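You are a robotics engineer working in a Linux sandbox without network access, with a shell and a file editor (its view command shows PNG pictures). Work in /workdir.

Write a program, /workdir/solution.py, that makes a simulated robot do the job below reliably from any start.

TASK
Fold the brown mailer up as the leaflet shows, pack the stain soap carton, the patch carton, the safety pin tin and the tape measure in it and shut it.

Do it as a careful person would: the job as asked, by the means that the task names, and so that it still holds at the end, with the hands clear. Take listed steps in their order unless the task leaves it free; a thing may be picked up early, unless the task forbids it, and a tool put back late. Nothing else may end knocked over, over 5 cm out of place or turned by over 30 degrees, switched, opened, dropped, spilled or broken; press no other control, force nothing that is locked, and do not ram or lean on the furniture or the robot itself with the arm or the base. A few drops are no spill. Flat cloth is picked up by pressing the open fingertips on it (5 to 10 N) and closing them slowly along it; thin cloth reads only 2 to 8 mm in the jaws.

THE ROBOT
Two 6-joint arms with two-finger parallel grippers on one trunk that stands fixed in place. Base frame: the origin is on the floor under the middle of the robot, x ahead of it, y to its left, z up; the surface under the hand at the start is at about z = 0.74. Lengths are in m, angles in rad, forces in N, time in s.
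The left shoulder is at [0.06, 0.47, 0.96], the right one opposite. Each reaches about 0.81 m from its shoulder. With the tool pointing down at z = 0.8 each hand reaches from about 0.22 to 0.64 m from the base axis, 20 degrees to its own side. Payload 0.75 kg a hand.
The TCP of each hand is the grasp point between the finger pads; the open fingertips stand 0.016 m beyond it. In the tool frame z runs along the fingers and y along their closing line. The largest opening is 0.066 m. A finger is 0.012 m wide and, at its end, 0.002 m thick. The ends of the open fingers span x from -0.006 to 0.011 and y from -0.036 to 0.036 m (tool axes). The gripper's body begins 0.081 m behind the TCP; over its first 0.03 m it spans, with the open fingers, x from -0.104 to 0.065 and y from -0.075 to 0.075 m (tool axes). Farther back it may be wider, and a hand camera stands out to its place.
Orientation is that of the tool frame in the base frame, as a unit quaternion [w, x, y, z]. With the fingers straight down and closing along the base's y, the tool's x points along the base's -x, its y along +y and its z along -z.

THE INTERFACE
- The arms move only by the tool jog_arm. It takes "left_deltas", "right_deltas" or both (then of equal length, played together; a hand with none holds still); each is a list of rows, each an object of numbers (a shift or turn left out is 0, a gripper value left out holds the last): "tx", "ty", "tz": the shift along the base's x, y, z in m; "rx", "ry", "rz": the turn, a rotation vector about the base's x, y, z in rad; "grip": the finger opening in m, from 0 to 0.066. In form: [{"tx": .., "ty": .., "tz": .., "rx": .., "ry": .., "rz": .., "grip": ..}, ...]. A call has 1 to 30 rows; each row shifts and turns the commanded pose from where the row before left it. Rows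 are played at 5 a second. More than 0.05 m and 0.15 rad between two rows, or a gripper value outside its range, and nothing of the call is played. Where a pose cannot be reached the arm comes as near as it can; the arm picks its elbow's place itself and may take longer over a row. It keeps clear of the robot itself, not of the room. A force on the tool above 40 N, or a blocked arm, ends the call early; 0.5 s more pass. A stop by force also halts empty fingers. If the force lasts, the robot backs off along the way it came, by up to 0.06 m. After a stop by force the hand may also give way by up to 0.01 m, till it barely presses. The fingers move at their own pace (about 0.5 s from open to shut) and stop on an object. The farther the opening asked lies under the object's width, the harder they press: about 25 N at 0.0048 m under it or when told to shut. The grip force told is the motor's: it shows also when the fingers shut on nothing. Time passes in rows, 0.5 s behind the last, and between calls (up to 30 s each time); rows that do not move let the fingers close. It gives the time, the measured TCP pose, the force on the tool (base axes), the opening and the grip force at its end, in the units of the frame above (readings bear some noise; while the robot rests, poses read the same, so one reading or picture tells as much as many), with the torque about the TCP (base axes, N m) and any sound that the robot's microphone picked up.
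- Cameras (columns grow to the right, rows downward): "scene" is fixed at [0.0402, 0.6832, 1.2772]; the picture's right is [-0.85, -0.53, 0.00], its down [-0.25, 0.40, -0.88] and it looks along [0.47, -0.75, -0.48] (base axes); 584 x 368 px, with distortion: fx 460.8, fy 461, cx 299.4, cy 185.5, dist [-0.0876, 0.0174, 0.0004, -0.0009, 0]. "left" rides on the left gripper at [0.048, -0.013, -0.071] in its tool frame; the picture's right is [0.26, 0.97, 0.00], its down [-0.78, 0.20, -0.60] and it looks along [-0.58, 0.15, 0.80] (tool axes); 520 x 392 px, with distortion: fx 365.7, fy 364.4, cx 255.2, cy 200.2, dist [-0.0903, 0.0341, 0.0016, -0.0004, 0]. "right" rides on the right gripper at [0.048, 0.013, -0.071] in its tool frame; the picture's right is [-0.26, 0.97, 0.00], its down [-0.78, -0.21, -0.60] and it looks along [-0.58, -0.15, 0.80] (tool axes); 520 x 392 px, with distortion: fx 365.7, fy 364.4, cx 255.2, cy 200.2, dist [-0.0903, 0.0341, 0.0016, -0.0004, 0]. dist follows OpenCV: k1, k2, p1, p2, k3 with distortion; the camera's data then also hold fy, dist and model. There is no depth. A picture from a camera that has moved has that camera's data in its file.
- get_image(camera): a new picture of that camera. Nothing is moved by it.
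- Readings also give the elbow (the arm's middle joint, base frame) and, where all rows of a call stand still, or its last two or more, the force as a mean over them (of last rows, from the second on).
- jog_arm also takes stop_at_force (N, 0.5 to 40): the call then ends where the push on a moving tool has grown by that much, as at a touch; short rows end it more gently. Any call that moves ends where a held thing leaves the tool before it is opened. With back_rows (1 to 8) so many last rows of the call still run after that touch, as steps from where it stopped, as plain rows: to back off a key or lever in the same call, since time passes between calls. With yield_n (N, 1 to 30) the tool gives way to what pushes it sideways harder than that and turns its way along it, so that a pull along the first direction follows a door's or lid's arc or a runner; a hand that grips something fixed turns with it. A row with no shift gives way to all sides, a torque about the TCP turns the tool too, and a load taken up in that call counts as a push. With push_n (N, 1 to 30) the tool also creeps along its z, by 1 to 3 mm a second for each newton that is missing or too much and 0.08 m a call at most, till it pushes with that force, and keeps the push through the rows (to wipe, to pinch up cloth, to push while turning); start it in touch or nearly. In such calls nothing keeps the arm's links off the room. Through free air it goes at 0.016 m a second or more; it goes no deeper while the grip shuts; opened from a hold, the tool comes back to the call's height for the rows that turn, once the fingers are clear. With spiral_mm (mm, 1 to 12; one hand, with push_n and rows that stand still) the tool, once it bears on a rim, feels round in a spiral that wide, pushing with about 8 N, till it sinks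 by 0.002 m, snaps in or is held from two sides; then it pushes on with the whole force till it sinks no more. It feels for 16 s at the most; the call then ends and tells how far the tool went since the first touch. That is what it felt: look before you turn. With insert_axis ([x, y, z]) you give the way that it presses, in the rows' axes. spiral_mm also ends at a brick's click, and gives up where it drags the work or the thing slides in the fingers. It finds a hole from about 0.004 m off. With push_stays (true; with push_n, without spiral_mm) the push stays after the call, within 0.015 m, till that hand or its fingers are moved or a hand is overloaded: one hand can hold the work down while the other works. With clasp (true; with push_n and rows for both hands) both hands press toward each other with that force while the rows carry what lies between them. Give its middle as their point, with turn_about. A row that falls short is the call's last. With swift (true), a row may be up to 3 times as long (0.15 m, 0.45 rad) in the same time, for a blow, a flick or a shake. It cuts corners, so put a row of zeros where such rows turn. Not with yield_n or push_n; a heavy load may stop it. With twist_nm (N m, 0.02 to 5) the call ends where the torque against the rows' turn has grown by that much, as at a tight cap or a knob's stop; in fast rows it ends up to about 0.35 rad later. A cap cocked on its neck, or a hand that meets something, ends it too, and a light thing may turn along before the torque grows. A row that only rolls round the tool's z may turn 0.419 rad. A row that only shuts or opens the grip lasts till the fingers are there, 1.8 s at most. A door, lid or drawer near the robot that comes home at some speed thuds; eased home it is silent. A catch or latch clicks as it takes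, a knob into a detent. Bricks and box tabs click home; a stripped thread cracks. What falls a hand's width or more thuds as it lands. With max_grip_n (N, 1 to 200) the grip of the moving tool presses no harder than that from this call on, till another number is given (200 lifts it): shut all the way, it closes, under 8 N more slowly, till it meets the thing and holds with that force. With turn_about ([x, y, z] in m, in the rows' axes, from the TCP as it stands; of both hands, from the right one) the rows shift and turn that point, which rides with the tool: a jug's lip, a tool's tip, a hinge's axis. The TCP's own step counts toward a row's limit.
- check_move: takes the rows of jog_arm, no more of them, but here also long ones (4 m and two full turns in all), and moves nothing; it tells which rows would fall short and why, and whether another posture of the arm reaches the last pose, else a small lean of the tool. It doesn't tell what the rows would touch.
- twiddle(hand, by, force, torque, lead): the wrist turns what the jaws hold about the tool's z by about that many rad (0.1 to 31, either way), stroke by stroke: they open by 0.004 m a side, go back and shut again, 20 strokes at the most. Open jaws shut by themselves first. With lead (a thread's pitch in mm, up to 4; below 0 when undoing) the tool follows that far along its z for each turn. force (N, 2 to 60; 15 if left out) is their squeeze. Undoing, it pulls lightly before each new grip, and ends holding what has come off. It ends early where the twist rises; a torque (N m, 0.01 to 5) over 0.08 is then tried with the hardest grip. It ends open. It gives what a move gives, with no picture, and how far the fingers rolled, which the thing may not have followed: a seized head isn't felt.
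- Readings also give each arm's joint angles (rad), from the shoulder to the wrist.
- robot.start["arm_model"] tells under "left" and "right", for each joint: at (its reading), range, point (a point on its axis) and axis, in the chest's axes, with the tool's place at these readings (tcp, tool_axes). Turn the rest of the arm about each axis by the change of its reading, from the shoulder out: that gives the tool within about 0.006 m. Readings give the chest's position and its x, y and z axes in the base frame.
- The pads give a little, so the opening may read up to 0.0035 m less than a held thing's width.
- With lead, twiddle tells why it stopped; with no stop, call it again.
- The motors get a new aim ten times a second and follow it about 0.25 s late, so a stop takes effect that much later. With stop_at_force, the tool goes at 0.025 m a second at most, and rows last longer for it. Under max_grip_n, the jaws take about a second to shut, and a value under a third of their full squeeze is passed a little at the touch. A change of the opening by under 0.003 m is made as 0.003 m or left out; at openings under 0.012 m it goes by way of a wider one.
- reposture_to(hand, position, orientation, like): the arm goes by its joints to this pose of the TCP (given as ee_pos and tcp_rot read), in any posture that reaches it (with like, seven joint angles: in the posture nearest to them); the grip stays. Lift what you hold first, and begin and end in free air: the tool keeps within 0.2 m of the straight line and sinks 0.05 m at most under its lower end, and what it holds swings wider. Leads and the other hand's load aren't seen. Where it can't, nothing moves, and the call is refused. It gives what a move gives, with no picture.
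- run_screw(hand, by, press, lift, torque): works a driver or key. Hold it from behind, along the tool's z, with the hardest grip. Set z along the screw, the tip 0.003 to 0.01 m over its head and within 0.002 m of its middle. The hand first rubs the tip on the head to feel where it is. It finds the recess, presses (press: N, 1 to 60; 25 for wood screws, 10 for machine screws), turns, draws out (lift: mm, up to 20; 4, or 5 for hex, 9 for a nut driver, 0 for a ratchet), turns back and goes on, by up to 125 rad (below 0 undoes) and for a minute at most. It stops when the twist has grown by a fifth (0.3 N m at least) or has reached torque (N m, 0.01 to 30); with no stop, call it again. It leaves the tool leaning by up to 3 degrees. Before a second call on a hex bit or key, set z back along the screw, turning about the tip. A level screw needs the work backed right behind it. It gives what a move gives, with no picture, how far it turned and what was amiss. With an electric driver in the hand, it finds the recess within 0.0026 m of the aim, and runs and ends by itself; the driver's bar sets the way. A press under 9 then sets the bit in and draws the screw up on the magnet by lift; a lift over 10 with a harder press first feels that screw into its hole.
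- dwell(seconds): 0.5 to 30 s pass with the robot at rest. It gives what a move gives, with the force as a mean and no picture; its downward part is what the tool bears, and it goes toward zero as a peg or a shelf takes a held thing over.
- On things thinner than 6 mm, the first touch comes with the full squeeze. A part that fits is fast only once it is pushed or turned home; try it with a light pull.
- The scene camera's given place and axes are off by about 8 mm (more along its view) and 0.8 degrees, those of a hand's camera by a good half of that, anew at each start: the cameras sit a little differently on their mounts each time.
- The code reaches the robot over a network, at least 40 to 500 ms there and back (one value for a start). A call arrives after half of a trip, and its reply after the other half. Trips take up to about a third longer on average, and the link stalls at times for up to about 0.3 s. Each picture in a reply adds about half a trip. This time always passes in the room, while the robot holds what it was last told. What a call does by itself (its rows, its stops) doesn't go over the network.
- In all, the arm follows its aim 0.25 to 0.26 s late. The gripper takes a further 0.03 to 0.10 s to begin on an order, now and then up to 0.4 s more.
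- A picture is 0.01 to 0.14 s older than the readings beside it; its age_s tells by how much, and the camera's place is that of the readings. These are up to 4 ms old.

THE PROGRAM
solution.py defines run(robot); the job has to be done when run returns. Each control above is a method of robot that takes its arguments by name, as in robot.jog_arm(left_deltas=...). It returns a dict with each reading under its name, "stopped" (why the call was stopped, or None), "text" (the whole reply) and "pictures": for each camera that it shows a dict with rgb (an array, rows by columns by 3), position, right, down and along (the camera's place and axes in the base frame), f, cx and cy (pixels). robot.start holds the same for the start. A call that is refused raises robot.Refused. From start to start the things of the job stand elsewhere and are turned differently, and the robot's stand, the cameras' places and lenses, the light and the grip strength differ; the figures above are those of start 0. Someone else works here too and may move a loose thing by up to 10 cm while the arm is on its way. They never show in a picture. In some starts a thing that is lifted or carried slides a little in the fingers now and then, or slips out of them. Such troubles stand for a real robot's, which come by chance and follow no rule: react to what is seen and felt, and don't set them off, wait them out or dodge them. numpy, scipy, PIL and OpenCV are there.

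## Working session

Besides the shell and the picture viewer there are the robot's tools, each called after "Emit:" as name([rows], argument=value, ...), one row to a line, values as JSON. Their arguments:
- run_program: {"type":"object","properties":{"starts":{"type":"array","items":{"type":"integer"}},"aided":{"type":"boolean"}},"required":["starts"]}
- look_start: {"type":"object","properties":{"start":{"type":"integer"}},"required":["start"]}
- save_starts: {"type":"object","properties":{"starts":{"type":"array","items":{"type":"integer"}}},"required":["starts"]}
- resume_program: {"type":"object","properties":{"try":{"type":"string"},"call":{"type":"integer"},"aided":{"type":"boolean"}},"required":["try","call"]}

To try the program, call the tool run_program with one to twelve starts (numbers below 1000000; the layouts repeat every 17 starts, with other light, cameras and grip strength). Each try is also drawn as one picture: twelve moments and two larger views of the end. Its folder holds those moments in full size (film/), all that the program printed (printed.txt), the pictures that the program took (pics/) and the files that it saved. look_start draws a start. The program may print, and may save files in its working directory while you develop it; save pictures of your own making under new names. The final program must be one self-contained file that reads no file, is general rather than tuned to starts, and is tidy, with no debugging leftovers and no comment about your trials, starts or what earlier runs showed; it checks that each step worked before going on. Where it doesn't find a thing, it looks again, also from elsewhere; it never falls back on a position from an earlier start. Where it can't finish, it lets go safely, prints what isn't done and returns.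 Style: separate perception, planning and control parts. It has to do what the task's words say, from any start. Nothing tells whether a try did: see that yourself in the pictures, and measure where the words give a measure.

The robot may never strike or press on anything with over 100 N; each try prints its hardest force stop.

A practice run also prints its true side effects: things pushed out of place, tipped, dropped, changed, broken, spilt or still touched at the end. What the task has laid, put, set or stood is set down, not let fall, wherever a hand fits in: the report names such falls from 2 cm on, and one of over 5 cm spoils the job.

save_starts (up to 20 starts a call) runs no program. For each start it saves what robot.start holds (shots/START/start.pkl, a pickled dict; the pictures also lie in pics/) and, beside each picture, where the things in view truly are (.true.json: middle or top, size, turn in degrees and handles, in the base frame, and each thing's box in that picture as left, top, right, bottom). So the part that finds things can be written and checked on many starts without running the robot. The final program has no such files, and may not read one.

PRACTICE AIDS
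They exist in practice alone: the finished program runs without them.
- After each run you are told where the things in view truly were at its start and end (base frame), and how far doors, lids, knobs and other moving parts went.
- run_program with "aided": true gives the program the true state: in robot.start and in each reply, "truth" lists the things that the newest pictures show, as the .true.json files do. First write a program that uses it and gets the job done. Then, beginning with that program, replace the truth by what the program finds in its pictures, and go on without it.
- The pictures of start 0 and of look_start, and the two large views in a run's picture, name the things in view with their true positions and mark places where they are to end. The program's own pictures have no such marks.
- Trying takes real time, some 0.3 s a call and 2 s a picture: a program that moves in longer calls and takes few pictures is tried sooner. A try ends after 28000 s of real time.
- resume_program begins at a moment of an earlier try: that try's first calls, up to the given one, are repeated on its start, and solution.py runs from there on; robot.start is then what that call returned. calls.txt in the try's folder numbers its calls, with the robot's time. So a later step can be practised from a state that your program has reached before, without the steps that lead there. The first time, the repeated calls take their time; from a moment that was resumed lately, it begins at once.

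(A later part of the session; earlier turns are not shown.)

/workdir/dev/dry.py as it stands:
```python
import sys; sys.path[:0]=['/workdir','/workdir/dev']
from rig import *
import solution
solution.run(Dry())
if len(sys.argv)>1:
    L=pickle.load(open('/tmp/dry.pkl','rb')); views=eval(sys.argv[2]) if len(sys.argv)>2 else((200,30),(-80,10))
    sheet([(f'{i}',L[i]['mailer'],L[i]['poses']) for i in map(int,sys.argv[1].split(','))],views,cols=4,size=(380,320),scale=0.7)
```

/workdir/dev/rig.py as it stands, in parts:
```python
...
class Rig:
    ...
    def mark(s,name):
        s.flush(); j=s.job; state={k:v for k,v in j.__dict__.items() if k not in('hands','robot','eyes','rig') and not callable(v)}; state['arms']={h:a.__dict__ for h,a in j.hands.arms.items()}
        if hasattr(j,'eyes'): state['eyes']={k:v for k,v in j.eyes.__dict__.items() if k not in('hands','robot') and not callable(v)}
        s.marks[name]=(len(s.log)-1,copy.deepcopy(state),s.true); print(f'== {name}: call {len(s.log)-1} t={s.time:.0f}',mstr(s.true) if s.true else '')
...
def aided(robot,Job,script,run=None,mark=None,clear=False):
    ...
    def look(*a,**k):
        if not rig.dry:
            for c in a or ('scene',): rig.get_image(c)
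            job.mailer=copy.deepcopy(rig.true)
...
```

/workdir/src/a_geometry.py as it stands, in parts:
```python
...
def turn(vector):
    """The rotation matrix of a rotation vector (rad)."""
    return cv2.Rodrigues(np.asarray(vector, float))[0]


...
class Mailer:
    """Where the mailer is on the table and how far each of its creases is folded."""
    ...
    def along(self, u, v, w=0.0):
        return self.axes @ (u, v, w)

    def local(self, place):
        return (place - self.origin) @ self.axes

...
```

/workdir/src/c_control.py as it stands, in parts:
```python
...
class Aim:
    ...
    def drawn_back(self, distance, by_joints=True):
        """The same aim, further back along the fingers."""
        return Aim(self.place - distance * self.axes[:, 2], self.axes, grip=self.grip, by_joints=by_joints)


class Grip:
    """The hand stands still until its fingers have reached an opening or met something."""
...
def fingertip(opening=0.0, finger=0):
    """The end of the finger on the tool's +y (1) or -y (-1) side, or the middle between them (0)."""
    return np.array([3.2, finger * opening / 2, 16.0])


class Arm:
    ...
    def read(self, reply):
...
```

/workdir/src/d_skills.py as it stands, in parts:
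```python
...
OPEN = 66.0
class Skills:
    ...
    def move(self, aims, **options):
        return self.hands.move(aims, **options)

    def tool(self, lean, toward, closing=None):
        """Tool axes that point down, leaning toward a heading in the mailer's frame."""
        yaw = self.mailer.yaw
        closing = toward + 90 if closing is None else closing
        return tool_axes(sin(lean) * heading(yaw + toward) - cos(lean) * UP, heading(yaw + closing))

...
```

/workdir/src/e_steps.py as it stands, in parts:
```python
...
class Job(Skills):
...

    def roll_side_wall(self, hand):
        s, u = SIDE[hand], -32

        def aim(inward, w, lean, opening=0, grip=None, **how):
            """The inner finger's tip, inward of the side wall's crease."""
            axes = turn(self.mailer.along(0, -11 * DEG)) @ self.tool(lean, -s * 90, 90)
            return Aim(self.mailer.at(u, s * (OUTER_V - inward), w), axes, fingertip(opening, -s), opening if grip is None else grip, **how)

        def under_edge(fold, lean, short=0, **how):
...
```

```bash
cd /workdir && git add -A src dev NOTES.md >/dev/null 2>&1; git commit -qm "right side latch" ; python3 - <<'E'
import re
s=open('src/e_steps.py').read()
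i=s.index("    def roll_side_wall")
s=s[:i]+'''    def at_side(self, hand, inward, w, lean=0, opening=0, grip=None, **how):
        """An aim at the hand's side wall: the inner finger's tip, inward of that wall's crease."""
        s = SIDE[hand]
        axes = turn(self.mailer.along(0, -15 * DEG)) @ self.tool(lean, -s * 90, 90)
        return Aim(self.mailer.at(-32, s * (OUTER_V - inward), w), axes, fingertip(opening, -s), opening if grip is None else grip, **how)

    def on_inner_wall(self, hand, top, inner, reach, lean, spread, force=0):
        swing = top + inner
        inward = 6.8 * sin(top) + reach * sin(swing) - 2 * cos(swing)
        w = 64.5 + 6.8 * cos(top) + reach * cos(swing) + 2 * sin(swing)
        push = self.mailer.along(0, -SIDE[hand] * force * cos(swing), -force * sin(swing))
        return self.at_side(hand, inward, w, lean, min((inward + 2 + spread) / cos(lean), OPEN), push=push)

    def raise_side_wall(self, hand):
        s, lean = SIDE[hand], 46

        def under_edge(fold, short, **how):
            edge = self.mailer.local(self.mailer.but({f"{hand} outer": fold}).on(f"{hand} inner", -32, s * 234.2, 0))
            inward = OUTER_V - s * edge[1] + 16 * cos(112 - lean) + 2 * cos(lean) - short
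            return self.at_side(hand, inward, edge[2] - 16 * sin(112 - lean), lean, **how)

        self.move({hand: [under_edge(0, 10).drawn_back(70), under_edge(0, 10)]}, free=[hand])
        self.move({hand: [under_edge(0, -2, pace=8)] + [under_edge(fold, -2) for fold in (10, 22, 35, 50)]
                   + [self.at_side(hand, -30, 88, lean), self.at_side(hand, -10, 86, lean)]}, pace=20, max_grip_n=200)
        self.look()

    def roll_side_wall(self, hand):
        def aim(*where, **how):
            return self.at_side(hand, *where, **how)

        top_strip = (0, 25, 14, 44, 16, 1.5), (12, 27, 14, 42, 12, 4), (25, 28, 14, 39, 10, 4), (45, 30, 14, 35, 8, 4), (65, 32, 14, 28, 5, 4), (88, 35, 15, 20, 3, 4)
        inner_wall = (88, 50, 25, 14, 2, 3), (88, 62, 36, 7, 2, 3), (88, 72, 46, 2, 2, 2)
        self.move({hand: [self.on_inner_wall(hand, *stage) for stage in top_strip]}, pace=20)
        self.look()
        self.move({hand: [self.on_inner_wall(hand, *stage) for stage in inner_wall]}, pace=10)
        self.look()
        self.move({hand: [aim(31, 11, 0, 33, pace=8)] + [aim(opening - 1.5, 12, 0, opening, push=UP) for opening in (28, 23, 18, 13)]
                   + [aim(8.3, 13, 0, 10, 0), Grip(0)]})
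        self.look()
        self.move({hand: [aim(20, 14, 0, 30), Grip(30), aim(20, 85, 0, 30), aim(5, 85, 0, 3), aim(5, 72, 0, 3)]}, free=[hand])
        self.look()
        heard = self.move({hand: [aim(5, 67, 0, 3), aim(5, 66, 0, 3, push=-12 * UP), aim(5, 66, 0, 3, push=-12 * UP), aim(5, 80, 0, 3, pace=8)]})
        self.look()
        return "click" in heard

    def on_right_wall(self, w=32, opening=10, grip=None, **how):
        return self.at_side("right", 3.3 + opening / 2, w, 0, opening, opening if grip is None else grip, **how)

    def take_by_right_wall(self):
        self.move({"right": [self.on_right_wall(80, 30), self.on_right_wall(32, 30, pace=20), Grip(0)]}, max_grip_n=200)

    def let_go_of_ears(self):
        place, axes = self.holds.pop("left")
        inward = self.mailer.along(0, -10)
        self.move({"left": [Aim(place + inward, axes, (8, 0, 16), push=-8 * UP, pace=5), Aim(place + inward + 12 * UP, axes, (8, 0, 16), pace=8),
                            Aim(place + 50 * UP, axes, (8, 0, 16)).drawn_back(60, False)]}, free=["left"])
        self.look()

    def slide_to(self, x, y, others=lambda: {}):
        self.mailer = Mailer(x, y, 0, self.mailer.folds)
        self.move({"right": [self.on_right_wall(grip=0)]} | others(), pace=15)
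        self.look()
'''
open('src/e_steps.py','w').write(s)
E
cat > solution.py <<'E'
import sys; sys.path[:0]=['/workdir/src','/workdir/dev']
from rig import *
from e_steps import *
def script(j,rig):
    j.raise_side_wall('right')
    print(j.roll_side_wall('right'))
    j.take_by_right_wall()
    rig.mark('right side')
    j.let_go_of_ears()
    j.raise_side_wall('left')
    j.slide_to(385,-145,lambda:{'left':[j.at_side('left',-10,86,46)]})
    rig.mark('left up')
    print(j.roll_side_wall('left'))
    rig.mark('left side')
def run(robot): aided(robot,Job,script,38,'square')
E
python3 dev/dry.py
```

```text
82 raise_side R -32,-235,2 o0 |   
83 raise_side R -32,-113,86 o0 |  r.fing+1~ri:-5@1 r.fing-1~ri:-4@2 
84 roll_side_ R -31,-96,54 o27 |   
85 roll_side_ R -32,-93,22 o28 |   
86 roll_side_ R -32,-100,13 o0 |  r.fing-1~rfe:-4@6 
87 roll_side_ R -32,-100,72 o3 |   
88 roll_side_ R -32,-100,80 o3 |   
False
89 take_by_ri R -32,-100,32 o0 |  r.fing-1~rfe:-5@4 
== right side: call 89 t=20 @381,-206,-0.1 F=86 B=86 L=4 lfe=74 lbe=74 li=20 rfe=82 rbe=80 ri=15 rw=-2
90 let_go_of_ L -0,138,123 o1 |  r.fing-1~rfe:-6@0 l.rail~lw:4@3 
91 raise_side L -32,233,6 o0 |  r.fing-1~rfe:-6@0 
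92 raise_side L -32,113,86 o0 |  r.fing-1~rfe:-6@0 l.fing-1~li:-6@1 l.fing+1~li:-4@2 
93 slide_to L -32,113,86 o0 | R -32,-100,32 o0 | @385,-145,0.0  r.fing+1~rfe:-8@3 r.fing-1~rfe:-5@4 
== left up: call 93 t=31 @381,-206,-0.1 F=86 B=86 L=4 lfe=74 lbe=74 li=20 rfe=82 rbe=80 ri=15 rw=-2
94 roll_side_ L -31,96,54 o27 |  r.fing-1~rfe:-6@0 l.fing+1~lfe:-3@5 
95 roll_side_ L -32,93,22 o28 |  r.fing-1~rfe:-6@0 l.fing+1~lfe:-4@5 
96 roll_side_ L -32,100,13 o0 |  l.fing+1~lfe:-9@6 r.fing-1~rfe:-6@0 
97 roll_side_ L -32,100,72 o3 |  r.fing-1~rfe:-6@0 
98 roll_side_ L -32,100,80 o3 |  r.fing-1~rfe:-6@0 
False
== left side: call 98 t=42 @381,-206,-0.1 F=86 B=86 L=4 lfe=74 lbe=74 li=20 rfe=82 rbe=80 ri=15 rw=-2bash: git: command not found
```

Emit:
run_program(starts=[0], aided=true)

```text
start 0: the program ran to its end; ended at 51 s after 31 calls; force stops 0; side effects: none; picture: runs/042_start0/film.png
truly, at the start (base frame, m): brown mailer middle [0.346, -0.151, 0.741], turned -104.0 degrees; stain soap carton middle [0.353, 0.232, 0.757], turned 0.0 degrees; brown mailer inside top [0.35, -0.152, 0.743], turned -104.0 degrees; patch carton middle [0.475, 0.148, 0.756], turned 0.0 degrees; safety pin tin middle [0.353, 0.148, 0.757], turned -90.0 degrees; tape measure middle [0.477, 0.232, 0.756], turned 0.0 degrees; brown mailer front wall middle [0.251, -0.127, 0.741], turned to 0.0 degrees (shut 90.0, open 0.0); brown mailer left outer wall middle [0.379, -0.02, 0.741], turned to 0.0 degrees (shut 90.0, open 0.0); brown mailer back wall middle [0.441, -0.174, 0.741], turned to -0.0 degrees (shut 90.0, open 0.0); brown mailer left front ear middle [0.283, -0.002, 0.741], turned to -0.0 degrees (shut 90.0, open 0.0); brown mailer left wall top middle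 [0.387, 0.014, 0.741], turned to 0.0 degrees (shut 90.0, open 0.0); brown mailer left back ear middle [0.471, -0.048, 0.741], turned to 0.0 degrees (shut 90.0, open 0.0); brown mailer left inner wall middle [0.395, 0.047, 0.741], turned to 0.0 degrees (shut 90.0, open 0.0); brown mailer right outer wall middle [0.314, -0.282, 0.741], turned to 0.0 degrees (shut 90.0, open 0.0); brown mailer right back ear middle [0.409, -0.3, 0.741], turned to 0.0 degrees (shut 90.0, open 0.0); brown mailer right wall top middle [0.305, -0.316, 0.741], turned to 0.0 degrees (shut 90.0, open 0.0)
truly, at the end (base frame, m): brown mailer middle [0.346, -0.151, 0.741], turned -104.0 degrees; stain soap carton middle [0.353, 0.232, 0.757], turned 0.0 degrees; brown mailer inside top [0.35, -0.152, 0.743], turned -104.0 degrees; patch carton middle [0.475, 0.148, 0.756], turned 0.0 degrees; safety pin tin middle [0.353, 0.148, 0.757], turned -90.0 degrees; tape measure middle [0.477, 0.232, 0.756], turned 0.0 degrees; brown mailer front wall middle [0.251, -0.127, 0.741], turned to 0.0 degrees (shut 90.0, open 0.0); brown mailer left outer wall middle [0.379, -0.02, 0.741], turned to 0.0 degrees (shut 90.0, open 0.0); brown mailer back wall middle [0.441, -0.174, 0.741], turned to -0.0 degrees (shut 90.0, open 0.0); brown mailer left front ear middle [0.283, -0.002, 0.741], turned to -0.0 degrees (shut 90.0, open 0.0); brown mailer left wall top middle [0.387, 0.014, 0.741], turned to 0.0 degrees (shut 90.0, open 0.0); brown mailer left back ear middle [0.471, -0.048, 0.741], turned to 0.0 degrees (shut 90.0, open 0.0); brown mailer left inner wall middle [0.395, 0.047, 0.741], turned to 0.0 degrees (shut 90.0, open 0.0); brown mailer right outer wall middle [0.314, -0.282, 0.741], turned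 to 0.0 degrees (shut 90.0, open 0.0); brown mailer right front ear middle [0.221, -0.254, 0.741], turned to -0.0 degrees (shut 90.0, open 0.0); brown mailer right back ear middle [0.409, -0.3, 0.741], turned to 0.0 degrees (shut 90.0, open 0.0)
truly, parts that move: brown mailer front wall turns from 90 (shut) to 0 (open) degrees: 0 at the start, 0 to 0 on the way, 0 at the end; brown mailer left outer wall turns from 90 (shut) to 0 (open) degrees: 0 at the start, 0 to 0 on the way, 0 at the end; brown mailer back wall turns from 90 (shut) to 0 (open) degrees: -0 at the start, -0 to -0 on the way, -0 at the end; brown mailer left front ear turns from 90 (shut) to 0 (open) degrees: -0 at the start, -0 to -0 on the way, -0 at the end; brown mailer left wall top turns from 90 (shut) to 0 (open) degrees: 0 at the start, 0 to 0 on the way, 0 at the end; brown mailer left back ear turns from 90 (shut) to 0 (open) degrees: 0 at the start, 0 to 0 on the way, 0 at the end; brown mailer left inner wall turns from 90 (shut) to 0 (open) degrees: 0 at the start, 0 to 0 on the way, 0 at the end; brown mailer right outer wall turns from 90 (shut) to 0 (open) degrees: 0 at the start, 0 to 0 on the way, 0 at the end
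82 raise_side L -118,305,339 e-139,257,296 F-1,-0,-1 o66 | R -37,-41,242 e-105,240,238 F-1,-1,0 o0 g19 | @346,-151,-13.9 F=0 B=-0 lfe=-0 lbe=0 li=0 rbe=0 ri=0  
83 raise_side L -118,305,339 e-139,257,296 F-1,-0,-1 o66 | R -32,-2,245 e-71,162,158 F-2,-3,-1 o0 g20 |   
85 roll_side_ L -118,305,339 e-139,257,296 F-0,-0,-1 o66 | R -103,75,219 e-69,170,165 F-1,-4,-2 o27 |   
87 roll_side_ L -118,305,339 e-139,257,296 F-1,1,0 o66 | R -104,81,189 e-69,172,167 F-1,-5,-1 o30 |   
89 roll_side_ L -118,305,339 e-139,257,296 F-1,1,-1 o66 | R -104,80,177 e-69,178,164 F1,6,0 o0 g20 |   
91 roll_side_ L -118,304,339 e-139,257,296 F-0,1,-1 o66 | R -103,80,232 e-68,178,160 F1,6,1 o2 |   
93 roll_side_ L -117,304,339 e-139,257,296 F-0,0,0 o66 | R -82,25,198 e-48,124,118 F-1,0,-1 o2 |   
False
95 take_by_ri L -117,304,339 e-139,257,296 F-1,0,-0 o66 | R -83,24,155 e-49,123,123 F-0,0,1 o0 |   
== right side: call 95 t=25 @346,-151,-13.9 L=4 rfe=82 rw=-2
96 let_go_of_ L -117,353,444 e-125,252,328 F0,-0,-1 o66 | R -83,24,155 e-49,123,123 F0,-0,1 o0 g20 |   
98 raise_side L -132,421,208 e-90,180,222 F-0,0,0 o0 g19 | R -83,23,154 e-49,122,122 F0,-0,2 o0 |   
99 raise_side L -104,242,239 e-65,125,154 F-4,3,-2 o0 g19 | R -84,23,154 e-49,122,122 F-2,-1,0 o0 g20 |   
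101 slide_to L -95,241,241 e-65,122,156 F3,-2,-1 o0 g19 | R -22,33,154 e-49,122,122 F-3,-4,0 o0 g20 |   
== left up: call 102 t=37 @346,-151,-13.9 L=4 rfe=82 rw=-2
103 roll_side_ L -107,229,201 e-68,130,146 F-3,4,-1 o27 | R -22,33,154 e-48,123,122 F-2,-3,-0 o0 g20 |   
105 roll_side_ L -108,223,174 e-68,128,151 F-5,4,-0 o30 | R -21,34,154 e-48,123,122 F-2,-3,-1 o0 g20 |   
107 roll_side_ L -106,223,172 e-66,121,158 F6,-5,-0 o0 g19 | R -21,34,154 e-47,123,122 F-1,-3,-1 o0 g20 | rfe=-0  
109 roll_side_ L -110,226,216 e-70,124,142 F5,-5,1 o2 | R -21,34,154 e-47,123,122 F-1,-3,-1 o0 g20 |   
111 roll_side_ L -82,187,200 e-44,85,120 F-3,2,-0 o2 | R -21,34,155 e-47,124,123 F-1,-3,-0 o0 g20 |   
False
== left side: call 112 t=50 @346,-151,-13.9 L=4 rw=-2
```

```bash
cd /workdir && ls runs | tail -8
```

```text
035_start0
036_start0
037_start0
038_start0
039_start0
040_start0
041_start0
042_start0
```

Emit:
resume_program(try="038_start0", call=81, aided=true)

```text
start 0: the program ran to its end; ended at 245 s after 31 calls; force stops 0; side effects: kit mailer right front ear is still touched; picture: runs/043_start0/film.png
truly, at the start (base frame, m): brown mailer middle [0.346, -0.151, 0.741], turned -104.0 degrees; stain soap carton middle [0.353, 0.232, 0.757], turned 0.0 degrees; brown mailer inside top [0.35, -0.152, 0.743], turned -104.0 degrees; patch carton middle [0.475, 0.148, 0.756], turned 0.0 degrees; safety pin tin middle [0.353, 0.148, 0.757], turned -90.0 degrees; tape measure middle [0.477, 0.232, 0.756], turned 0.0 degrees; brown mailer front wall middle [0.251, -0.127, 0.741], turned to 0.0 degrees (shut 90.0, open 0.0); brown mailer left outer wall middle [0.379, -0.02, 0.741], turned to 0.0 degrees (shut 90.0, open 0.0); brown mailer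 back wall middle [0.441, -0.174, 0.741], turned to -0.0 degrees (shut 90.0, open 0.0); brown mailer left front ear middle [0.283, -0.002, 0.741], turned to -0.0 degrees (shut 90.0, open 0.0); brown mailer left wall top middle [0.387, 0.014, 0.741], turned to 0.0 degrees (shut 90.0, open 0.0); brown mailer left back ear middle [0.471, -0.048, 0.741], turned to 0.0 degrees (shut 90.0, open 0.0); brown mailer left inner wall middle [0.395, 0.047, 0.741], turned to 0.0 degrees (shut 90.0, open 0.0); brown mailer right outer wall middle [0.314, -0.282, 0.741], turned to 0.0 degrees (shut 90.0, open 0.0); brown mailer right back ear middle [0.409, -0.3, 0.741], turned to 0.0 degrees (shut 90.0, open 0.0); brown mailer right wall top middle [0.305, -0.316, 0.741], turned to 0.0 degrees (shut 90.0, open 0.0)
truly, at the end (base frame, m): brown mailer middle [0.39, -0.151, 0.742], turned -94.0 degrees; stain soap carton middle [0.353, 0.232, 0.757], turned 0.0 degrees; brown mailer inside top [0.394, -0.151, 0.743], turned -94.0 degrees; patch carton middle [0.475, 0.148, 0.756], turned 0.0 degrees; safety pin tin middle [0.353, 0.148, 0.757], turned -90.0 degrees; tape measure middle [0.477, 0.232, 0.756], turned 0.0 degrees; brown mailer right front ear middle [0.338, -0.246, 0.78], turned to 93.1 degrees (shut 90.0, open 0.0); brown mailer left front ear middle [0.348, -0.034, 0.779], turned to 61.7 degrees (shut 90.0, open 0.0); brown mailer right outer wall middle [0.382, -0.285, 0.742], turned to 0.7 degrees (shut 90.0, open 0.0); brown mailer right back ear middle [0.432, -0.259, 0.78], turned to 79.4 degrees (shut 90.0, open 0.0); brown mailer left outer wall middle [0.399, -0.021, 0.759], turned to 32.8 degrees (shut 90.0, open 0.0); brown mailer right wall top middle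 [0.38, -0.32, 0.743], turned to -1.2 degrees (shut 90.0, open 0.0); brown mailer left inner wall middle [0.402, 0.029, 0.805], turned to 20.4 degrees (shut 90.0, open 0.0); brown mailer left back ear middle [0.446, -0.046, 0.779], turned to 74.1 degrees (shut 90.0, open 0.0); brown mailer front wall middle [0.315, -0.146, 0.772], turned to 72.9 degrees (shut 90.0, open 0.0); brown mailer right inner wall middle [0.377, -0.354, 0.75], turned to 14.4 degrees (shut 90.0, open 0.0)
truly, parts that move: brown mailer front wall turns from 90 (shut) to 0 (open) degrees: 0 at the start, 0 to 73.2 on the way, 72.9 at the end; brown mailer left outer wall turns from 90 (shut) to 0 (open) degrees: 0 at the start, 0 to 73.8 on the way, 32.8 at the end; brown mailer back wall turns from 90 (shut) to 0 (open) degrees: -0 at the start, -0 to -0 on the way, -0 at the end; brown mailer left front ear turns from 90 (shut) to 0 (open) degrees: -0 at the start, -0 to 89.8 on the way, 61.7 at the end; brown mailer left wall top turns from 90 (shut) to 0 (open) degrees: 0 at the start, -1.6 to 6.3 on the way, 1 at the end; brown mailer left back ear turns from 90 (shut) to 0 (open) degrees: 0 at the start, 0 to 83.6 on the way, 74.1 at the end; brown mailer left inner wall turns from 90 (shut) to 0 (open) degrees: 0 at the start, 0 to 29.2 on the way, 20.4 at the end; brown mailer right outer wall turns from 90 (shut) to 0 (open) degrees: 0 at the start, -1.5 to 0.8 on the way, 0.7 at the end
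82 raise_side L -6,131,26 e-5,8,-24 F1,1,1 o3 | R -15,-196,5 e-0,-0,4 F-0,-3,5 o0 | @375,-247,-3.2 F=73 B=81 lfe=59 lbe=58 lt=-1 li=15 ro=-2 rt=-5 ri=6  
83 raise_side L -6,131,25 e-5,8,-25 F-0,-0,1 o3 | R -22,-76,87 e0,-1,1 F1,-1,1 o0 | L=5 ro=0  
85 roll_side_ L -6,131,24 e-5,8,-26 F-0,0,1 o3 | R -34,-99,50 e-3,-4,-4 F0,-0,-2 o27 | rt=-1 ri=14  
87 roll_side_ L -6,132,24 e-6,8,-26 F-0,-0,2 o3 | R -35,-96,20 e-3,-3,-1 F-1,-2,2 o30 |   
89 roll_side_ L -5,133,23 e-6,9,-27 F-0,-0,2 o3 | R -30,-98,14 e1,1,1 F3,2,-0 o2 | @374,-247,-2.8 rfe=90  
91 roll_side_ L -5,133,22 e-5,9,-28 F0,-0,1 o3 | R -31,-100,74 e1,-0,2 F0,0,1 o4 | rfe=82  
93 roll_side_ L -4,133,22 e-6,9,-28 F1,1,0 o3 | R -32,-101,79 e-0,-1,-1 F-1,-0,-2 o4 | rfe=79  
False
95 take_by_ri L -4,133,22 e-6,9,-28 F0,-0,0 o3 | R -31,-99,32 e1,0,0 F1,1,4 o2 | rfe=90  
== right side: call 95 t=219 @373,-247,-2.8 F=72 B=80 L=5 lfe=59 lbe=58 lt=-2 li=14 rfe=90 rbe=80 rt=-1 ri=14 rw=-2
96 let_go_of_ L -4,184,121 e2,2,-2 F3,-3,-3 o3 | @374,-250,-3.9 lt=1 li=20 rfe=92  
98 raise_side L -34,232,6 e-3,-0,-2 F-3,3,3 o0 g20 |   
99 raise_side L -32,118,87 e4,3,1 F-3,5,1 o0 g19 | @376,-253,-5.3 B=72 lfe=84 lbe=83 lo=73 lt=6 li=29 rfe=93  
101 slide_to L -45,121,86 e2,2,0 F3,-3,-2 o0 g19 | R -31,-96,32 e-1,-2,-0 F-2,-3,2 o2 | @390,-154,-4.4 lfe=76 lbe=74 lo=34 lt=1 li=20 rfe=94  
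== left up: call 102 t=231 @390,-153,-4.4 F=73 B=72 L=4 lfe=76 lbe=74 lo=34 lt=1 li=20 rfe=94 rbe=80 rt=-1 ri=14 rw=-2
103 roll_side_ L -31,103,46 e0,8,-8 F-3,4,1 o27 | @390,-152,-4.2   
105 roll_side_ L -28,99,20 e4,6,-1 F-4,7,2 o28 |   
107 roll_side_ L -31,100,15 e1,0,2 F5,-8,0 o2 | lfe=90  
109 roll_side_ L -33,100,73 e-1,1,1 F-1,1,2 o4 | lfe=76  
111 roll_side_ L -30,101,81 e1,1,1 F-1,-1,-2 o4 | lfe=62 lo=33  
False
== left side: call 112 t=244 @391,-151,-3.6 F=73 B=72 L=4 lfe=62 lbe=74 lo=33 lt=1 li=20 rfe=93 rbe=79 rt=-1 ri=14 rw=-2
```

```bash
cd /workdir && head -c 1500 runs/043_start0/calls.txt; echo; sed -n '78,86p' runs/043_start0/calls.txt | cut -c1-200; echo; sed -n '78,86p' runs/038_start0/calls.txt | cut -c1-200; grep -n "square\|^8[01] " runs/038_start0/printed.txt; ls runs/043_start0
```

```text
1 2.4 s jog_arm
2 2.7 s get_image
3 7.9 s jog_arm
4 10.1 s jog_arm
5 11.7 s jog_arm
6 14.9 s jog_arm
7 15.2 s get_image
8 18.2 s jog_arm
9 20.2 s jog_arm
10 23.9 s jog_arm
11 26.3 s jog_arm
12 26.6 s get_image
13 33.6 s jog_arm
14 34.8 s jog_arm
15 37.1 s jog_arm
16 42.1 s jog_arm
17 44.5 s jog_arm
18 46.4 s jog_arm
19 48.2 s jog_arm
20 48.5 s get_image
21 51.6 s jog_arm
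22 55.5 s jog_arm
23 57.4 s jog_arm
24 59.6 s jog_arm
25 61.4 s jog_arm
26 61.7 s get_image
27 65.9 s jog_arm
28 70.1 s jog_arm
29 75.0 s jog_arm
30 75.3 s get_image
31 79.5 s jog_arm
32 79.8 s get_image
33 84.2 s jog_arm
34 86.8 s jog_arm
35 88.2 s jog_arm
36 90.6 s jog_arm
37 93.4 s jog_arm
38 95.8 s jog_arm
39 98.5 s jog_arm
40 101.7 s jog_arm
41 103.1 s jog_arm
42 105.5 s jog_arm
43 108.3 s jog_arm
44 110.8 s jog_arm
45 111.1 s get_image
46 116.4 s jog_arm
47 120.5 s jog_arm
48 127.3 s jog_arm
49 128.7 s jog_arm
50 129.0 s get_image
51 131.1 s jog_arm
52 131.4 s get_image
53 135.9 s jog_arm
54 141.0 s jog_arm
55 146.2 s jog_arm
56 146.5 s get_image
57 149.5 s jog_arm
58 151.9 s jog_arm
59 157.1 s jog_arm
60 157.4 s get_image
61 160.4 s jog_arm
62 160.7 s get_image
63 163.5 s jog_arm
64 165.7 s jog_arm
65 168.1 s jog_arm
66 170.3 s jog_arm
67 172.3 s jog_arm
68 172.6 s get_image
69 175.4 s jog_arm
70 178.0 s jog_arm
71 178.3 s get_image
72 181.3 s jog_arm
73 183.3 s jog_arm
74 183.7 s get_image
75 186.4 s jog_arm
76 189.1 s jog_arm
77 189.4 s get_image
78 191.3 s jog_arm
79 192.9 s jog_arm
80 195.7 s jog_a
78 191.3 s jog_arm
79 192.9 s jog_arm
80 195.7 s jog_arm
81 196.0 s get_image
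82 199.8 s jog_arm
83 203.2 s jog_arm
84 203.6 s get_image
85 206.0 s jog_arm
86 206.3 s get_image

78 191.3 s jog_arm
79 192.9 s jog_arm
80 195.7 s jog_arm
81 196.0 s get_image
82 198.0 s jog_arm
83 201.7 s jog_arm
84 204.5 s jog_arm
85 206.8 s jog_arm
86 209.2 s jog_arm
1:78 square_wal L -4,83,78 e-4,1,-1 F-3,3,2 o66 |   
2:79 square_wal L -0,83,67 e-0,1,-0 F-0,1,6 o66 | F=66  
3:80 square_wal L -1,84,50 e-1,1,-0 F-4,6,16 o1 | F=86 B=86 L=4  
4:== square: call 81 t=196 @381,-206,-0.1 F=86 B=86 L=4 lfe=74 lbe=74 li=20 rfe=82 rbe=80 ri=15 rw=-2
calls.txt
film
film.png
log.pkl
pics
printed.txt
solution.py
```

```bash
cd /workdir && ls runs/043_start0/film runs/043_start0/pics | head -50; python3 -c "
import cv2
im=cv2.imread('runs/043_start0/film.png'); print(im.shape)
cv2.imwrite('/tmp/f.png',cv2.resize(im,None,fx=0.7,fy=0.7,interpolation=cv2.INTER_AREA))"
```

```text
runs/043_start0/film:
00_189s.png
01_196s.png
02_206s.png
03_209s.png
04_214s.png
05_217s.png
06_229s.png
07_232s.png
08_237s.png
09_240s.png
10_245s.png
11_245s.png

runs/043_start0/pics:
113_scene.json
113_scene.png
116_scene.json
116_scene.png
118_scene.json
118_scene.png
120_scene.json
120_scene.png
122_scene.json
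122_scene.png
124_scene.json
124_scene.png
126_scene.json
126_scene.png
129_scene.json
129_scene.png
132_scene.json
132_scene.png
134_scene.json
134_scene.png
136_scene.json
136_scene.png
138_scene.json
138_scene.png
140_scene.json
140_scene.png
142_scene.json
142_scene.png
144_scene.json
144_scene.png
(1000, 1280, 3)
```

View /tmp/f.png

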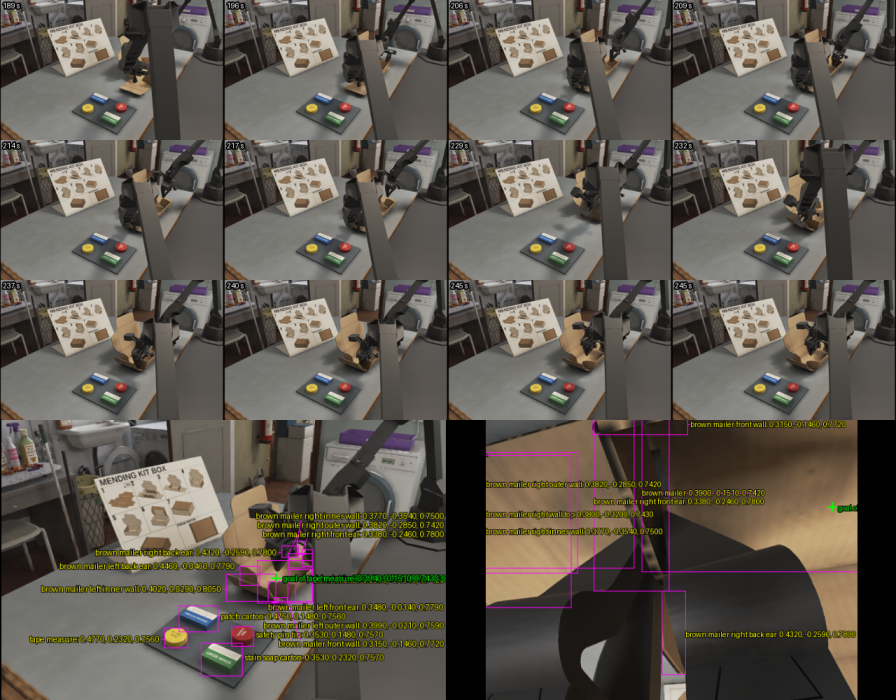

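```bash
cd /workdir && cat runs/038_start0/solution.py runs/037_start0/solution.py runs/034_start0/solution.py
```

```text
import sys; sys.path[:0]=['/workdir/src','/workdir/dev']
from rig import *
from e_steps import *
def script(j,rig):
    j.square_walls(); rig.mark('square')
    j.move({"right": j.unhold_way("right", 70)}, free=["right"])
    j.roll_side_wall('right'); rig.mark('right side')
def run(robot): aided(robot,Job,script,37,'left ears')
import sys; sys.path[:0]=['/workdir/src','/workdir/dev']
from rig import *
from e_steps import *
def script(j,rig):
    j.move({"right": j.hold_way("right", 0, -150, 90, 25, 40) + j.press_way("right")})
    j.move({"left": j.unhold_way("left", 110)}, free=["left"])
    j.fold_ears('left'); rig.mark('left ears')
    j.square_walls(); rig.mark('square')
    j.move({"right": j.unhold_way("right", 70)}, free=["right"])
    j.roll_side_wall('right'); rig.mark('right side')
def run(robot): aided(robot,Job,script,34,'ears')
import sys; sys.path[:0]=['/workdir/src','/workdir/dev']
from rig import *
from e_steps import *
def script(j,rig):
    j.mailer.folds['left back ear']=0
    j.pry_side_walls(); rig.mark('pried')
    j.overfold_front_wall(); rig.mark('front')
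    j.fold_ears('right'); rig.mark('ears')
    j.roll_side_wall('right'); rig.mark('right side')
def run(robot): aided(robot,Job,script,30,'back')
```

```bash
cd /workdir && sed -i "s/^    j.raise_side_wall('right')/    j.move({'right': j.unhold_way('right', 70)}, free=['right'])\n    j.raise_side_wall('right')/" solution.py
```

```text
(no output)
```

Emit:
resume_program(try="038_start0", call=81, aided=true)

```text
start 0: the program ran to its end; ended at 246 s after 32 calls; force stops 0; side effects: kit mailer right side is still touched; kit mailer right inner is still touched; picture: runs/044_start0/film.png
truly, at the start (base frame, m): brown mailer middle [0.346, -0.151, 0.741], turned -104.0 degrees; stain soap carton middle [0.353, 0.232, 0.757], turned 0.0 degrees; brown mailer inside top [0.35, -0.152, 0.743], turned -104.0 degrees; patch carton middle [0.475, 0.148, 0.756], turned 0.0 degrees; safety pin tin middle [0.353, 0.148, 0.757], turned -90.0 degrees; tape measure middle [0.477, 0.232, 0.756], turned 0.0 degrees; brown mailer front wall middle [0.251, -0.127, 0.741], turned to 0.0 degrees (shut 90.0, open 0.0); brown mailer left outer wall middle [0.379, -0.02, 0.741], turned to 0.0 degrees (shut 90.0, open 0.0); brown mailer back wall middle [0.441, -0.174, 0.741], turned to -0.0 degrees (shut 90.0, open 0.0); brown mailer left front ear middle [0.283, -0.002, 0.741], turned to -0.0 degrees (shut 90.0, open 0.0); brown mailer left wall top middle [0.387, 0.014, 0.741], turned to 0.0 degrees (shut 90.0, open 0.0); brown mailer left back ear middle [0.471, -0.048, 0.741], turned to 0.0 degrees (shut 90.0, open 0.0); brown mailer left inner wall middle [0.395, 0.047, 0.741], turned to 0.0 degrees (shut 90.0, open 0.0); brown mailer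 right outer wall middle [0.314, -0.282, 0.741], turned to 0.0 degrees (shut 90.0, open 0.0); brown mailer right back ear middle [0.409, -0.3, 0.741], turned to 0.0 degrees (shut 90.0, open 0.0); brown mailer right wall top middle [0.305, -0.316, 0.741], turned to 0.0 degrees (shut 90.0, open 0.0)
truly, at the end (base frame, m): brown mailer middle [0.385, -0.146, 0.741], turned -90.0 degrees; stain soap carton middle [0.353, 0.232, 0.757], turned 0.0 degrees; brown mailer inside top [0.389, -0.146, 0.743], turned -90.0 degrees; patch carton middle [0.475, 0.148, 0.756], turned 0.0 degrees; safety pin tin middle [0.364, 0.13, 0.757], turned -88.0 degrees; tape measure middle [0.477, 0.232, 0.756], turned 0.0 degrees; brown mailer right front ear middle [0.344, -0.245, 0.774], turned to 89.7 degrees (shut 90.0, open 0.0); brown mailer right inner wall middle [0.384, -0.243, 0.776], turned to 108.2 degrees (shut 90.0, open 0.0); brown mailer right wall top middle [0.384, -0.246, 0.806], turned to 71.9 degrees (shut 90.0, open 0.0); brown mailer right outer wall middle [0.384, -0.249, 0.773], turned to 90.0 degrees (shut 90.0, open 0.0); brown mailer left wall top middle [0.385, -0.046, 0.806], turned to 69.5 degrees (shut 90.0, open 0.0); brown mailer left front ear middle [0.346, -0.045, 0.774], turned to 89.6 degrees (shut 90.0, open 0.0); brown mailer left outer wall middle [0.385, -0.042, 0.773], turned to 89.8 degrees (shut 90.0, open 0.0); brown mailer right back ear middle [0.423, -0.246, 0.774], turned to 89.7 degrees (shut 90.0, open 0.0); brown mailer left back ear middle [0.425, -0.046, 0.774], turned to 89.6 degrees (shut 90.0, open 0.0); brown mailer front wall middle [0.315, -0.145, 0.773], turned to 84.5 degrees (shut 90.0, open 0.0)
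truly, parts that move: brown mailer front wall turns from 90 (shut) to 0 (open) degrees: 0 at the start, 0 to 86.8 on the way, 84.5 at the end; brown mailer left outer wall turns from 90 (shut) to 0 (open) degrees: 0 at the start, 0 to 90.4 on the way, 89.8 at the end; brown mailer back wall turns from 90 (shut) to 0 (open) degrees: -0 at the start, -0 to -0 on the way, -0 at the end; brown mailer left front ear turns from 90 (shut) to 0 (open) degrees: -0 at the start, -0 to 89.9 on the way, 89.6 at the end; brown mailer left wall top turns from 90 (shut) to 0 (open) degrees: 0 at the start, -0.1 to 89 on the way, 69.5 at the end; brown mailer left back ear turns from 90 (shut) to 0 (open) degrees: 0 at the start, 0 to 89.9 on the way, 89.6 at the end; brown mailer left inner wall turns from 90 (shut) to 0 (open) degrees: 0 at the start, 0 to 109.9 on the way, 109.1 at the end; brown mailer right outer wall turns from 90 (shut) to 0 (open) degrees: 0 at the start, 0 to 90.3 on the way, 90 at the end
82 script R -2,-185,71 e-1,-2,-2 F-1,1,-2 o40 |   
83 raise_side R -32,-236,3 e-0,-2,2 F1,-2,2 o0 g11 |   
84 raise_side R -33,-116,86 e0,-2,0 F0,-3,1 o0 g11 | @381,-205,0.3 tilt2 lfe=76 lbe=76 lo=2 rfe=88 rbe=88 ro=76 rt=4 ri=25  
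86 roll_side_ R -33,-96,53 e-2,-1,-1 F-2,-1,2 o27 g1 | @381,-206,0.0 F=87 B=86 lfe=74 lbe=74 lo=1 rfe=90 rbe=89 ro=89 rt=90 ri=40  
88 roll_side_ R -33,-92,23 e-1,1,2 F-2,-1,4 o28 | rt=98 ri=60  
90 roll_side_ R -33,-100,16 e1,-0,3 F1,1,-0 o9 | @382,-206,0.6 ro=90 rt=70 ri=110  
92 roll_side_ R -30,-99,75 e2,0,3 F0,-1,2 o3 | rt=70  
94 roll_side_ R -32,-101,79 e0,-1,-1 F-1,-0,-3 o3 |   
False
96 take_by_ri R -30,-99,33 e2,-0,1 F-0,-1,6 o8 | @382,-208,0.4 lfe=73 lbe=73 rt=71  
== right side: call 96 t=221 @382,-208,0.4 F=88 B=87 L=4 lfe=73 lbe=73 li=20 rfe=90 rbe=90 ro=90 rt=71 ri=109 rw=-2
97 let_go_of_ L 5,141,122 e5,2,-1 F3,-2,-2 o3 | F=86 lfe=76 lbe=74  
99 raise_side L -26,230,20 e5,-2,14 F-5,8,20 o0 | lt=1  
100 raise_side L -33,120,82 e-1,3,-4 F-1,5,2 o0 g20 | @383,-211,0.5 F=84 B=84 lfe=87 lbe=87 lo=73 lt=6 li=28  
102 slide_to L -32,120,82 e0,2,-4 F2,-2,-2 o0 g19 | R -30,-99,33 e1,-3,1 F-3,-5,5 o8 | @385,-149,-0.3 lo=74 lt=4 li=26  
== left up: call 103 t=233 @385,-149,-0.3 F=84 B=84 L=4 lfe=87 lbe=87 lo=74 lt=4 li=26 rfe=90 rbe=90 ro=90 rt=72 ri=109 rw=-1
104 roll_side_ L -31,97,55 e0,1,1 F-3,4,9 o28 | lfe=90 lbe=90 lo=90 lt=77 li=46  
106 roll_side_ L -32,92,19 e-2,2,-2 F-3,4,3 o28 | @384,-146,-0.3 F=85 B=85 lt=89 li=70  
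108 roll_side_ L -33,100,13 e-0,0,0 F4,-7,0 o9 g13 | lt=70 li=110  
110 roll_side_ L -34,103,67 e-2,3,-5 F-2,1,2 o3 |   
112 roll_side_ L -34,101,76 e-1,1,-4 F-0,-1,-2 o3 |   
False
== left side: call 113 t=246 @385,-146,-0.5 F=85 B=85 L=4 lfe=90 lbe=90 lo=90 lt=70 li=109 rfe=90 rbe=90 ro=90 rt=72 ri=108 rw=-1
```

```bash
cd /workdir && cut -c1-220 runs/041_start0/printed.txt; python3 dev/view.py 44 99,110 "((180,5),(270,5))" 1.2
```

```text
92 script R -32,-88,13 e-0,1,2 F-2,-3,4 o33 | ri=58  
      [89.0, 97.8, 58.4] g 0.8 tip [ -0.  -72.    8.2] []
94 script R -32,-99,15 e1,1,2 F3,2,-3 o9 | ro=90 rt=71 ri=110  
      [89.9, 70.6, 109.5] g 23.5 tip [  0.  -97.    5.7] []
96 script R -32,-99,14 e-1,1,2 F-2,1,14 o8 |   
      [89.9, 71.4, 108.7] g 23.1 tip [  0.  -97.    5.6] []
98 script R -34,-99,14 e-2,-1,0 F-1,-1,-2 o30 | rt=76 ri=103  
      [89.7, 76.6, 102.6] g 0.1 tip [  0.  -95.9   5. ] []
100 script R -30,-99,73 e2,1,1 F1,0,1 o0 g18 |   
101 script R -30,-99,67 e2,1,1 F1,2,11 o0 g18 | rt=81 ri=99  heard: click, click 
      [89.6, 80.6, 98.7] g 17.7 tip [  0.  -95.9   4.6] ['heard: click, click']
103 script R -30,-99,67 e2,1,1 F4,2,18 o0 g18 |   
      [89.6, 80.7, 98.6] g 17.9 tip [  0.  -95.9   4.6] []
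105 script R -29,-98,90 e-1,-0,-0 F-0,1,-3 o0 g18 | @380,-209,-0.9 F=89 B=88 lfe=71 lbe=70  
      [89.6, 80.8, 98.5] g 17.9 tip [  0.  -95.9   4.5] []
99 l.fing-1~li:-1 l.fing+1~li:2 r.fing-1~rfe:1 r.fing+1~rfe:3 r.fing-1~ro:-2 r.fing-1~rt:-0 r.fing+1~rt:2 r.fing-1~ri:5 r.fing+1~ri:0
110 l.fing-1~lfe:2 l.fing+1~lfe:2 l.fing-1~lo:1 l.fing+1~lo:0 l.fing-1~lt:-1 l.fing+1~lt:0 l.fing-1~li:-0 l.fing+1~li:5 r.fing-1~rfe:2 r.fing+1~rfe:4 r.fing-1~ro:-1 r.fing-1~rt:0 r.fing+1~rt:2 r.fing-1~ri:5 r.fing+1~ri:0
```

```bash
cd /workdir && cat > solution.py <<'E'
import sys; sys.path[:0]=['/workdir/src','/workdir/dev']
from rig import *
from e_steps import *
def script(j,rig):
    def show(hand):
        j.look(); m=rig.true; f=m.folds; print('     ',[round(f[hand+' '+n],1) for n in('outer','top','inner')],'tip',m.local(m.on(hand+' inner',0,SIDE[hand]*234.2)))
    h='left'
    for F in(8,16,24):
        j.move({h:[j.at_side(h,9,68,0,5,push=-F*UP,pace=6)]}); show(h)
    j.move({h:[j.at_side(h,9,85,0,5)]}); show(h)
    h='right'
    j.move({h:[j.on_right_wall(32,30),Grip(30),j.on_right_wall(85,30),j.at_side(h,12,78,35,0)]})
    for F in(0,8,16,24):
        j.move({h:[j.at_side(h,12,64,35,0,push=-F*UP,pace=6)]}); show(h)
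    j.move({h:[j.at_side(h,12,85,35,0)]}); show(h)
def run(robot): aided(robot,Job,script,44,'left side')
E
```

```text
(no output)
```

Emit:
resume_program(try="044_start0", call=113, aided=true)

```text
start 0: the program ran to its end; ended at 266 s after 19 calls; force stops 0; side effects: none; picture: runs/045_start0/film.png
truly, at the start (base frame, m): brown mailer middle [0.346, -0.151, 0.741], turned -104.0 degrees; stain soap carton middle [0.353, 0.232, 0.757], turned 0.0 degrees; brown mailer inside top [0.35, -0.152, 0.743], turned -104.0 degrees; patch carton middle [0.475, 0.148, 0.756], turned 0.0 degrees; safety pin tin middle [0.353, 0.148, 0.757], turned -90.0 degrees; tape measure middle [0.477, 0.232, 0.756], turned 0.0 degrees; brown mailer front wall middle [0.251, -0.127, 0.741], turned to 0.0 degrees (shut 90.0, open 0.0); brown mailer left outer wall middle [0.379, -0.02, 0.741], turned to 0.0 degrees (shut 90.0, open 0.0); brown mailer back wall middle [0.441, -0.174, 0.741], turned to -0.0 degrees (shut 90.0, open 0.0); brown mailer left front ear middle [0.283, -0.002, 0.741], turned to -0.0 degrees (shut 90.0, open 0.0); brown mailer left wall top middle [0.387, 0.014, 0.741], turned to 0.0 degrees (shut 90.0, open 0.0); brown mailer left back ear middle [0.471, -0.048, 0.741], turned to 0.0 degrees (shut 90.0, open 0.0); brown mailer left inner wall middle [0.395, 0.047, 0.741], turned to 0.0 degrees (shut 90.0, open 0.0); brown mailer right outer wall middle [0.314, -0.282, 0.741], turned to 0.0 degrees (shut 90.0, open 0.0); brown mailer right back ear middle [0.409, -0.3, 0.741], turned to 0.0 degrees (shut 90.0, open 0.0); brown mailer right wall top middle [0.305, -0.316, 0.741], turned to 0.0 degrees (shut 90.0, open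 0.0)
truly, at the end (base frame, m): brown mailer middle [0.381, -0.151, 0.741], turned -90.0 degrees; stain soap carton middle [0.353, 0.232, 0.757], turned 0.0 degrees; brown mailer inside top [0.385, -0.151, 0.743], turned -90.0 degrees; patch carton middle [0.475, 0.148, 0.756], turned 0.0 degrees; safety pin tin middle [0.364, 0.13, 0.757], turned -88.0 degrees; tape measure middle [0.477, 0.232, 0.756], turned 0.0 degrees; brown mailer right wall top middle [0.381, -0.251, 0.806], turned to 69.7 degrees (shut 90.0, open 0.0); brown mailer left wall top middle [0.381, -0.051, 0.806], turned to 69.5 degrees (shut 90.0, open 0.0); brown mailer right front ear middle [0.341, -0.251, 0.775], turned to 89.6 degrees (shut 90.0, open 0.0); brown mailer right inner wall middle [0.381, -0.247, 0.776], turned to 108.7 degrees (shut 90.0, open 0.0); brown mailer right outer wall middle [0.381, -0.254, 0.773], turned to 89.8 degrees (shut 90.0, open 0.0); brown mailer left front ear middle [0.341, -0.051, 0.775], turned to 89.6 degrees (shut 90.0, open 0.0); brown mailer left inner wall middle [0.381, -0.055, 0.776], turned to 108.5 degrees (shut 90.0, open 0.0); brown mailer left outer wall middle [0.381, -0.047, 0.773], turned to 89.8 degrees (shut 90.0, open 0.0); brown mailer right back ear middle [0.42, -0.251, 0.774], turned to 89.6 degrees (shut 90.0, open 0.0); brown mailer left back ear middle [0.42, -0.051, 0.774], turned to 89.6 degrees (shut 90.0, open 0.0)
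truly, parts that move: brown mailer front wall turns from 90 (shut) to 0 (open) degrees: 0 at the start, 0 to 86.8 on the way, 85.5 at the end; brown mailer left outer wall turns from 90 (shut) to 0 (open) degrees: 0 at the start, 0 to 90.4 on the way, 89.8 at the end; brown mailer back wall turns from 90 (shut) to 0 (open) degrees: -0 at the start, -0 to -0 on the way, -0 at the end; brown mailer left front ear turns from 90 (shut) to 0 (open) degrees: -0 at the start, -0 to 90.1 on the way, 89.6 at the end; brown mailer left wall top turns from 90 (shut) to 0 (open) degrees: 0 at the start, -0.1 to 89 on the way, 69.5 at the end; brown mailer left back ear turns from 90 (shut) to 0 (open) degrees: 0 at the start, 0 to 90.1 on the way, 89.6 at the end; brown mailer left inner wall turns from 90 (shut) to 0 (open) degrees: 0 at the start, 0 to 109.9 on the way, 108.5 at the end; brown mailer right outer wall turns from 90 (shut) to 0 (open) degrees: 0 at the start, 0 to 90.3 on the way, 89.8 at the end
114 script L -34,99,68 e-2,3,-0 F-6,11,12 o3 |   
      [90.4, 68.9, 109.6] tip [-0.  95.3  5.8]
116 script L -34,99,68 e-2,2,-0 F-1,2,20 o3 |   
      [90.4, 69.0, 109.5] tip [ 0.  95.3  5.8]
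118 script L -34,99,67 e-1,3,-1 F-5,10,27 o4 |   
      [90.4, 69.2, 109.3] tip [-0.  95.3  5.8]
120 script L -33,99,82 e-1,2,-3 F-0,-1,-2 o5 |   
      [89.8, 69.6, 108.8] tip [ 0.  95.2  5.8]
122 script R -31,-91,79 e1,1,1 F1,1,1 o0 g18 | rt=70  
123 script R -30,-91,67 e2,0,3 F-1,-1,4 o0 g18 |   
      [89.8, 69.6, 109.0] tip [  0.  -95.4   5.8]
125 script R -30,-91,67 e2,0,3 F-0,2,10 o0 g18 |   
      [89.8, 69.7, 108.8] tip [ -0.  -95.3   5.8]
127 script R -30,-91,66 e2,-0,2 F1,3,16 o0 g18 |   
      [89.8, 69.9, 108.5] tip [ -0.  -95.2   5.8]
129 script R -29,-92,66 e2,-0,2 F1,2,26 o0 g18 |   
      [89.8, 70.1, 108.3] tip [ -0.  -95.2   5.8]
131 script R -28,-88,84 e1,-3,-1 F-1,0,-2 o0 g18 | @381,-151,0.0   
      [89.8, 69.7, 108.7] tip [  0.  -95.2   5.8]
```

```bash
cd /workdir && cat > solution.py <<'E'
import sys; sys.path[:0]=['/workdir/src','/workdir/dev']
from rig import *
from e_steps import *
def script(j,rig):
    def show(hand):
        j.look(); m=rig.true; f=m.folds; print('     ',[round(f[hand+' '+n],1) for n in('outer','top','inner')],'tip',m.local(m.on(hand+' inner',0,SIDE[hand]*234.2)))
    h='left'
    j.move({h:[j.at_side(h,18,80,0,30),j.at_side(h,18,22,0,30,pace=20),Grip(0)]}); show(h)
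    j.move({h:[j.at_side(h,8.3,22,0,10,0,push=-16*UP)]}); show(h)
    j.move({h:[j.at_side(h,8.3,22,0,10,14,push=-16*UP)]}); show(h)
    j.move({h:[j.at_side(h,18,22,0,30),j.at_side(h,18,85,0,30),j.at_side(h,8,85,0,4),j.at_side(h,8,72,0,4)]}); show(h)
    j.move({h:[j.at_side(h,8,67,0,4,push=-14*UP)]}); show(h)
    j.move({h:[j.at_side(h,8,85,0,4)]})
    h='right'
    j.move({h:[j.on_right_wall(32,20),Grip(20),j.on_right_wall(26,20),Grip(0)]},max_grip_n=8); show(h)
    for w,F in((22,12),(14,18),(10,22)):
        j.move({h:[j.on_right_wall(w,10,0,push=-F*UP,pace=4)]}); show(h)
    j.move({h:[j.on_right_wall(14,30)]}); show(h)
def run(robot): aided(robot,Job,script,44,'left side')
E
```

```text
(no output)
```

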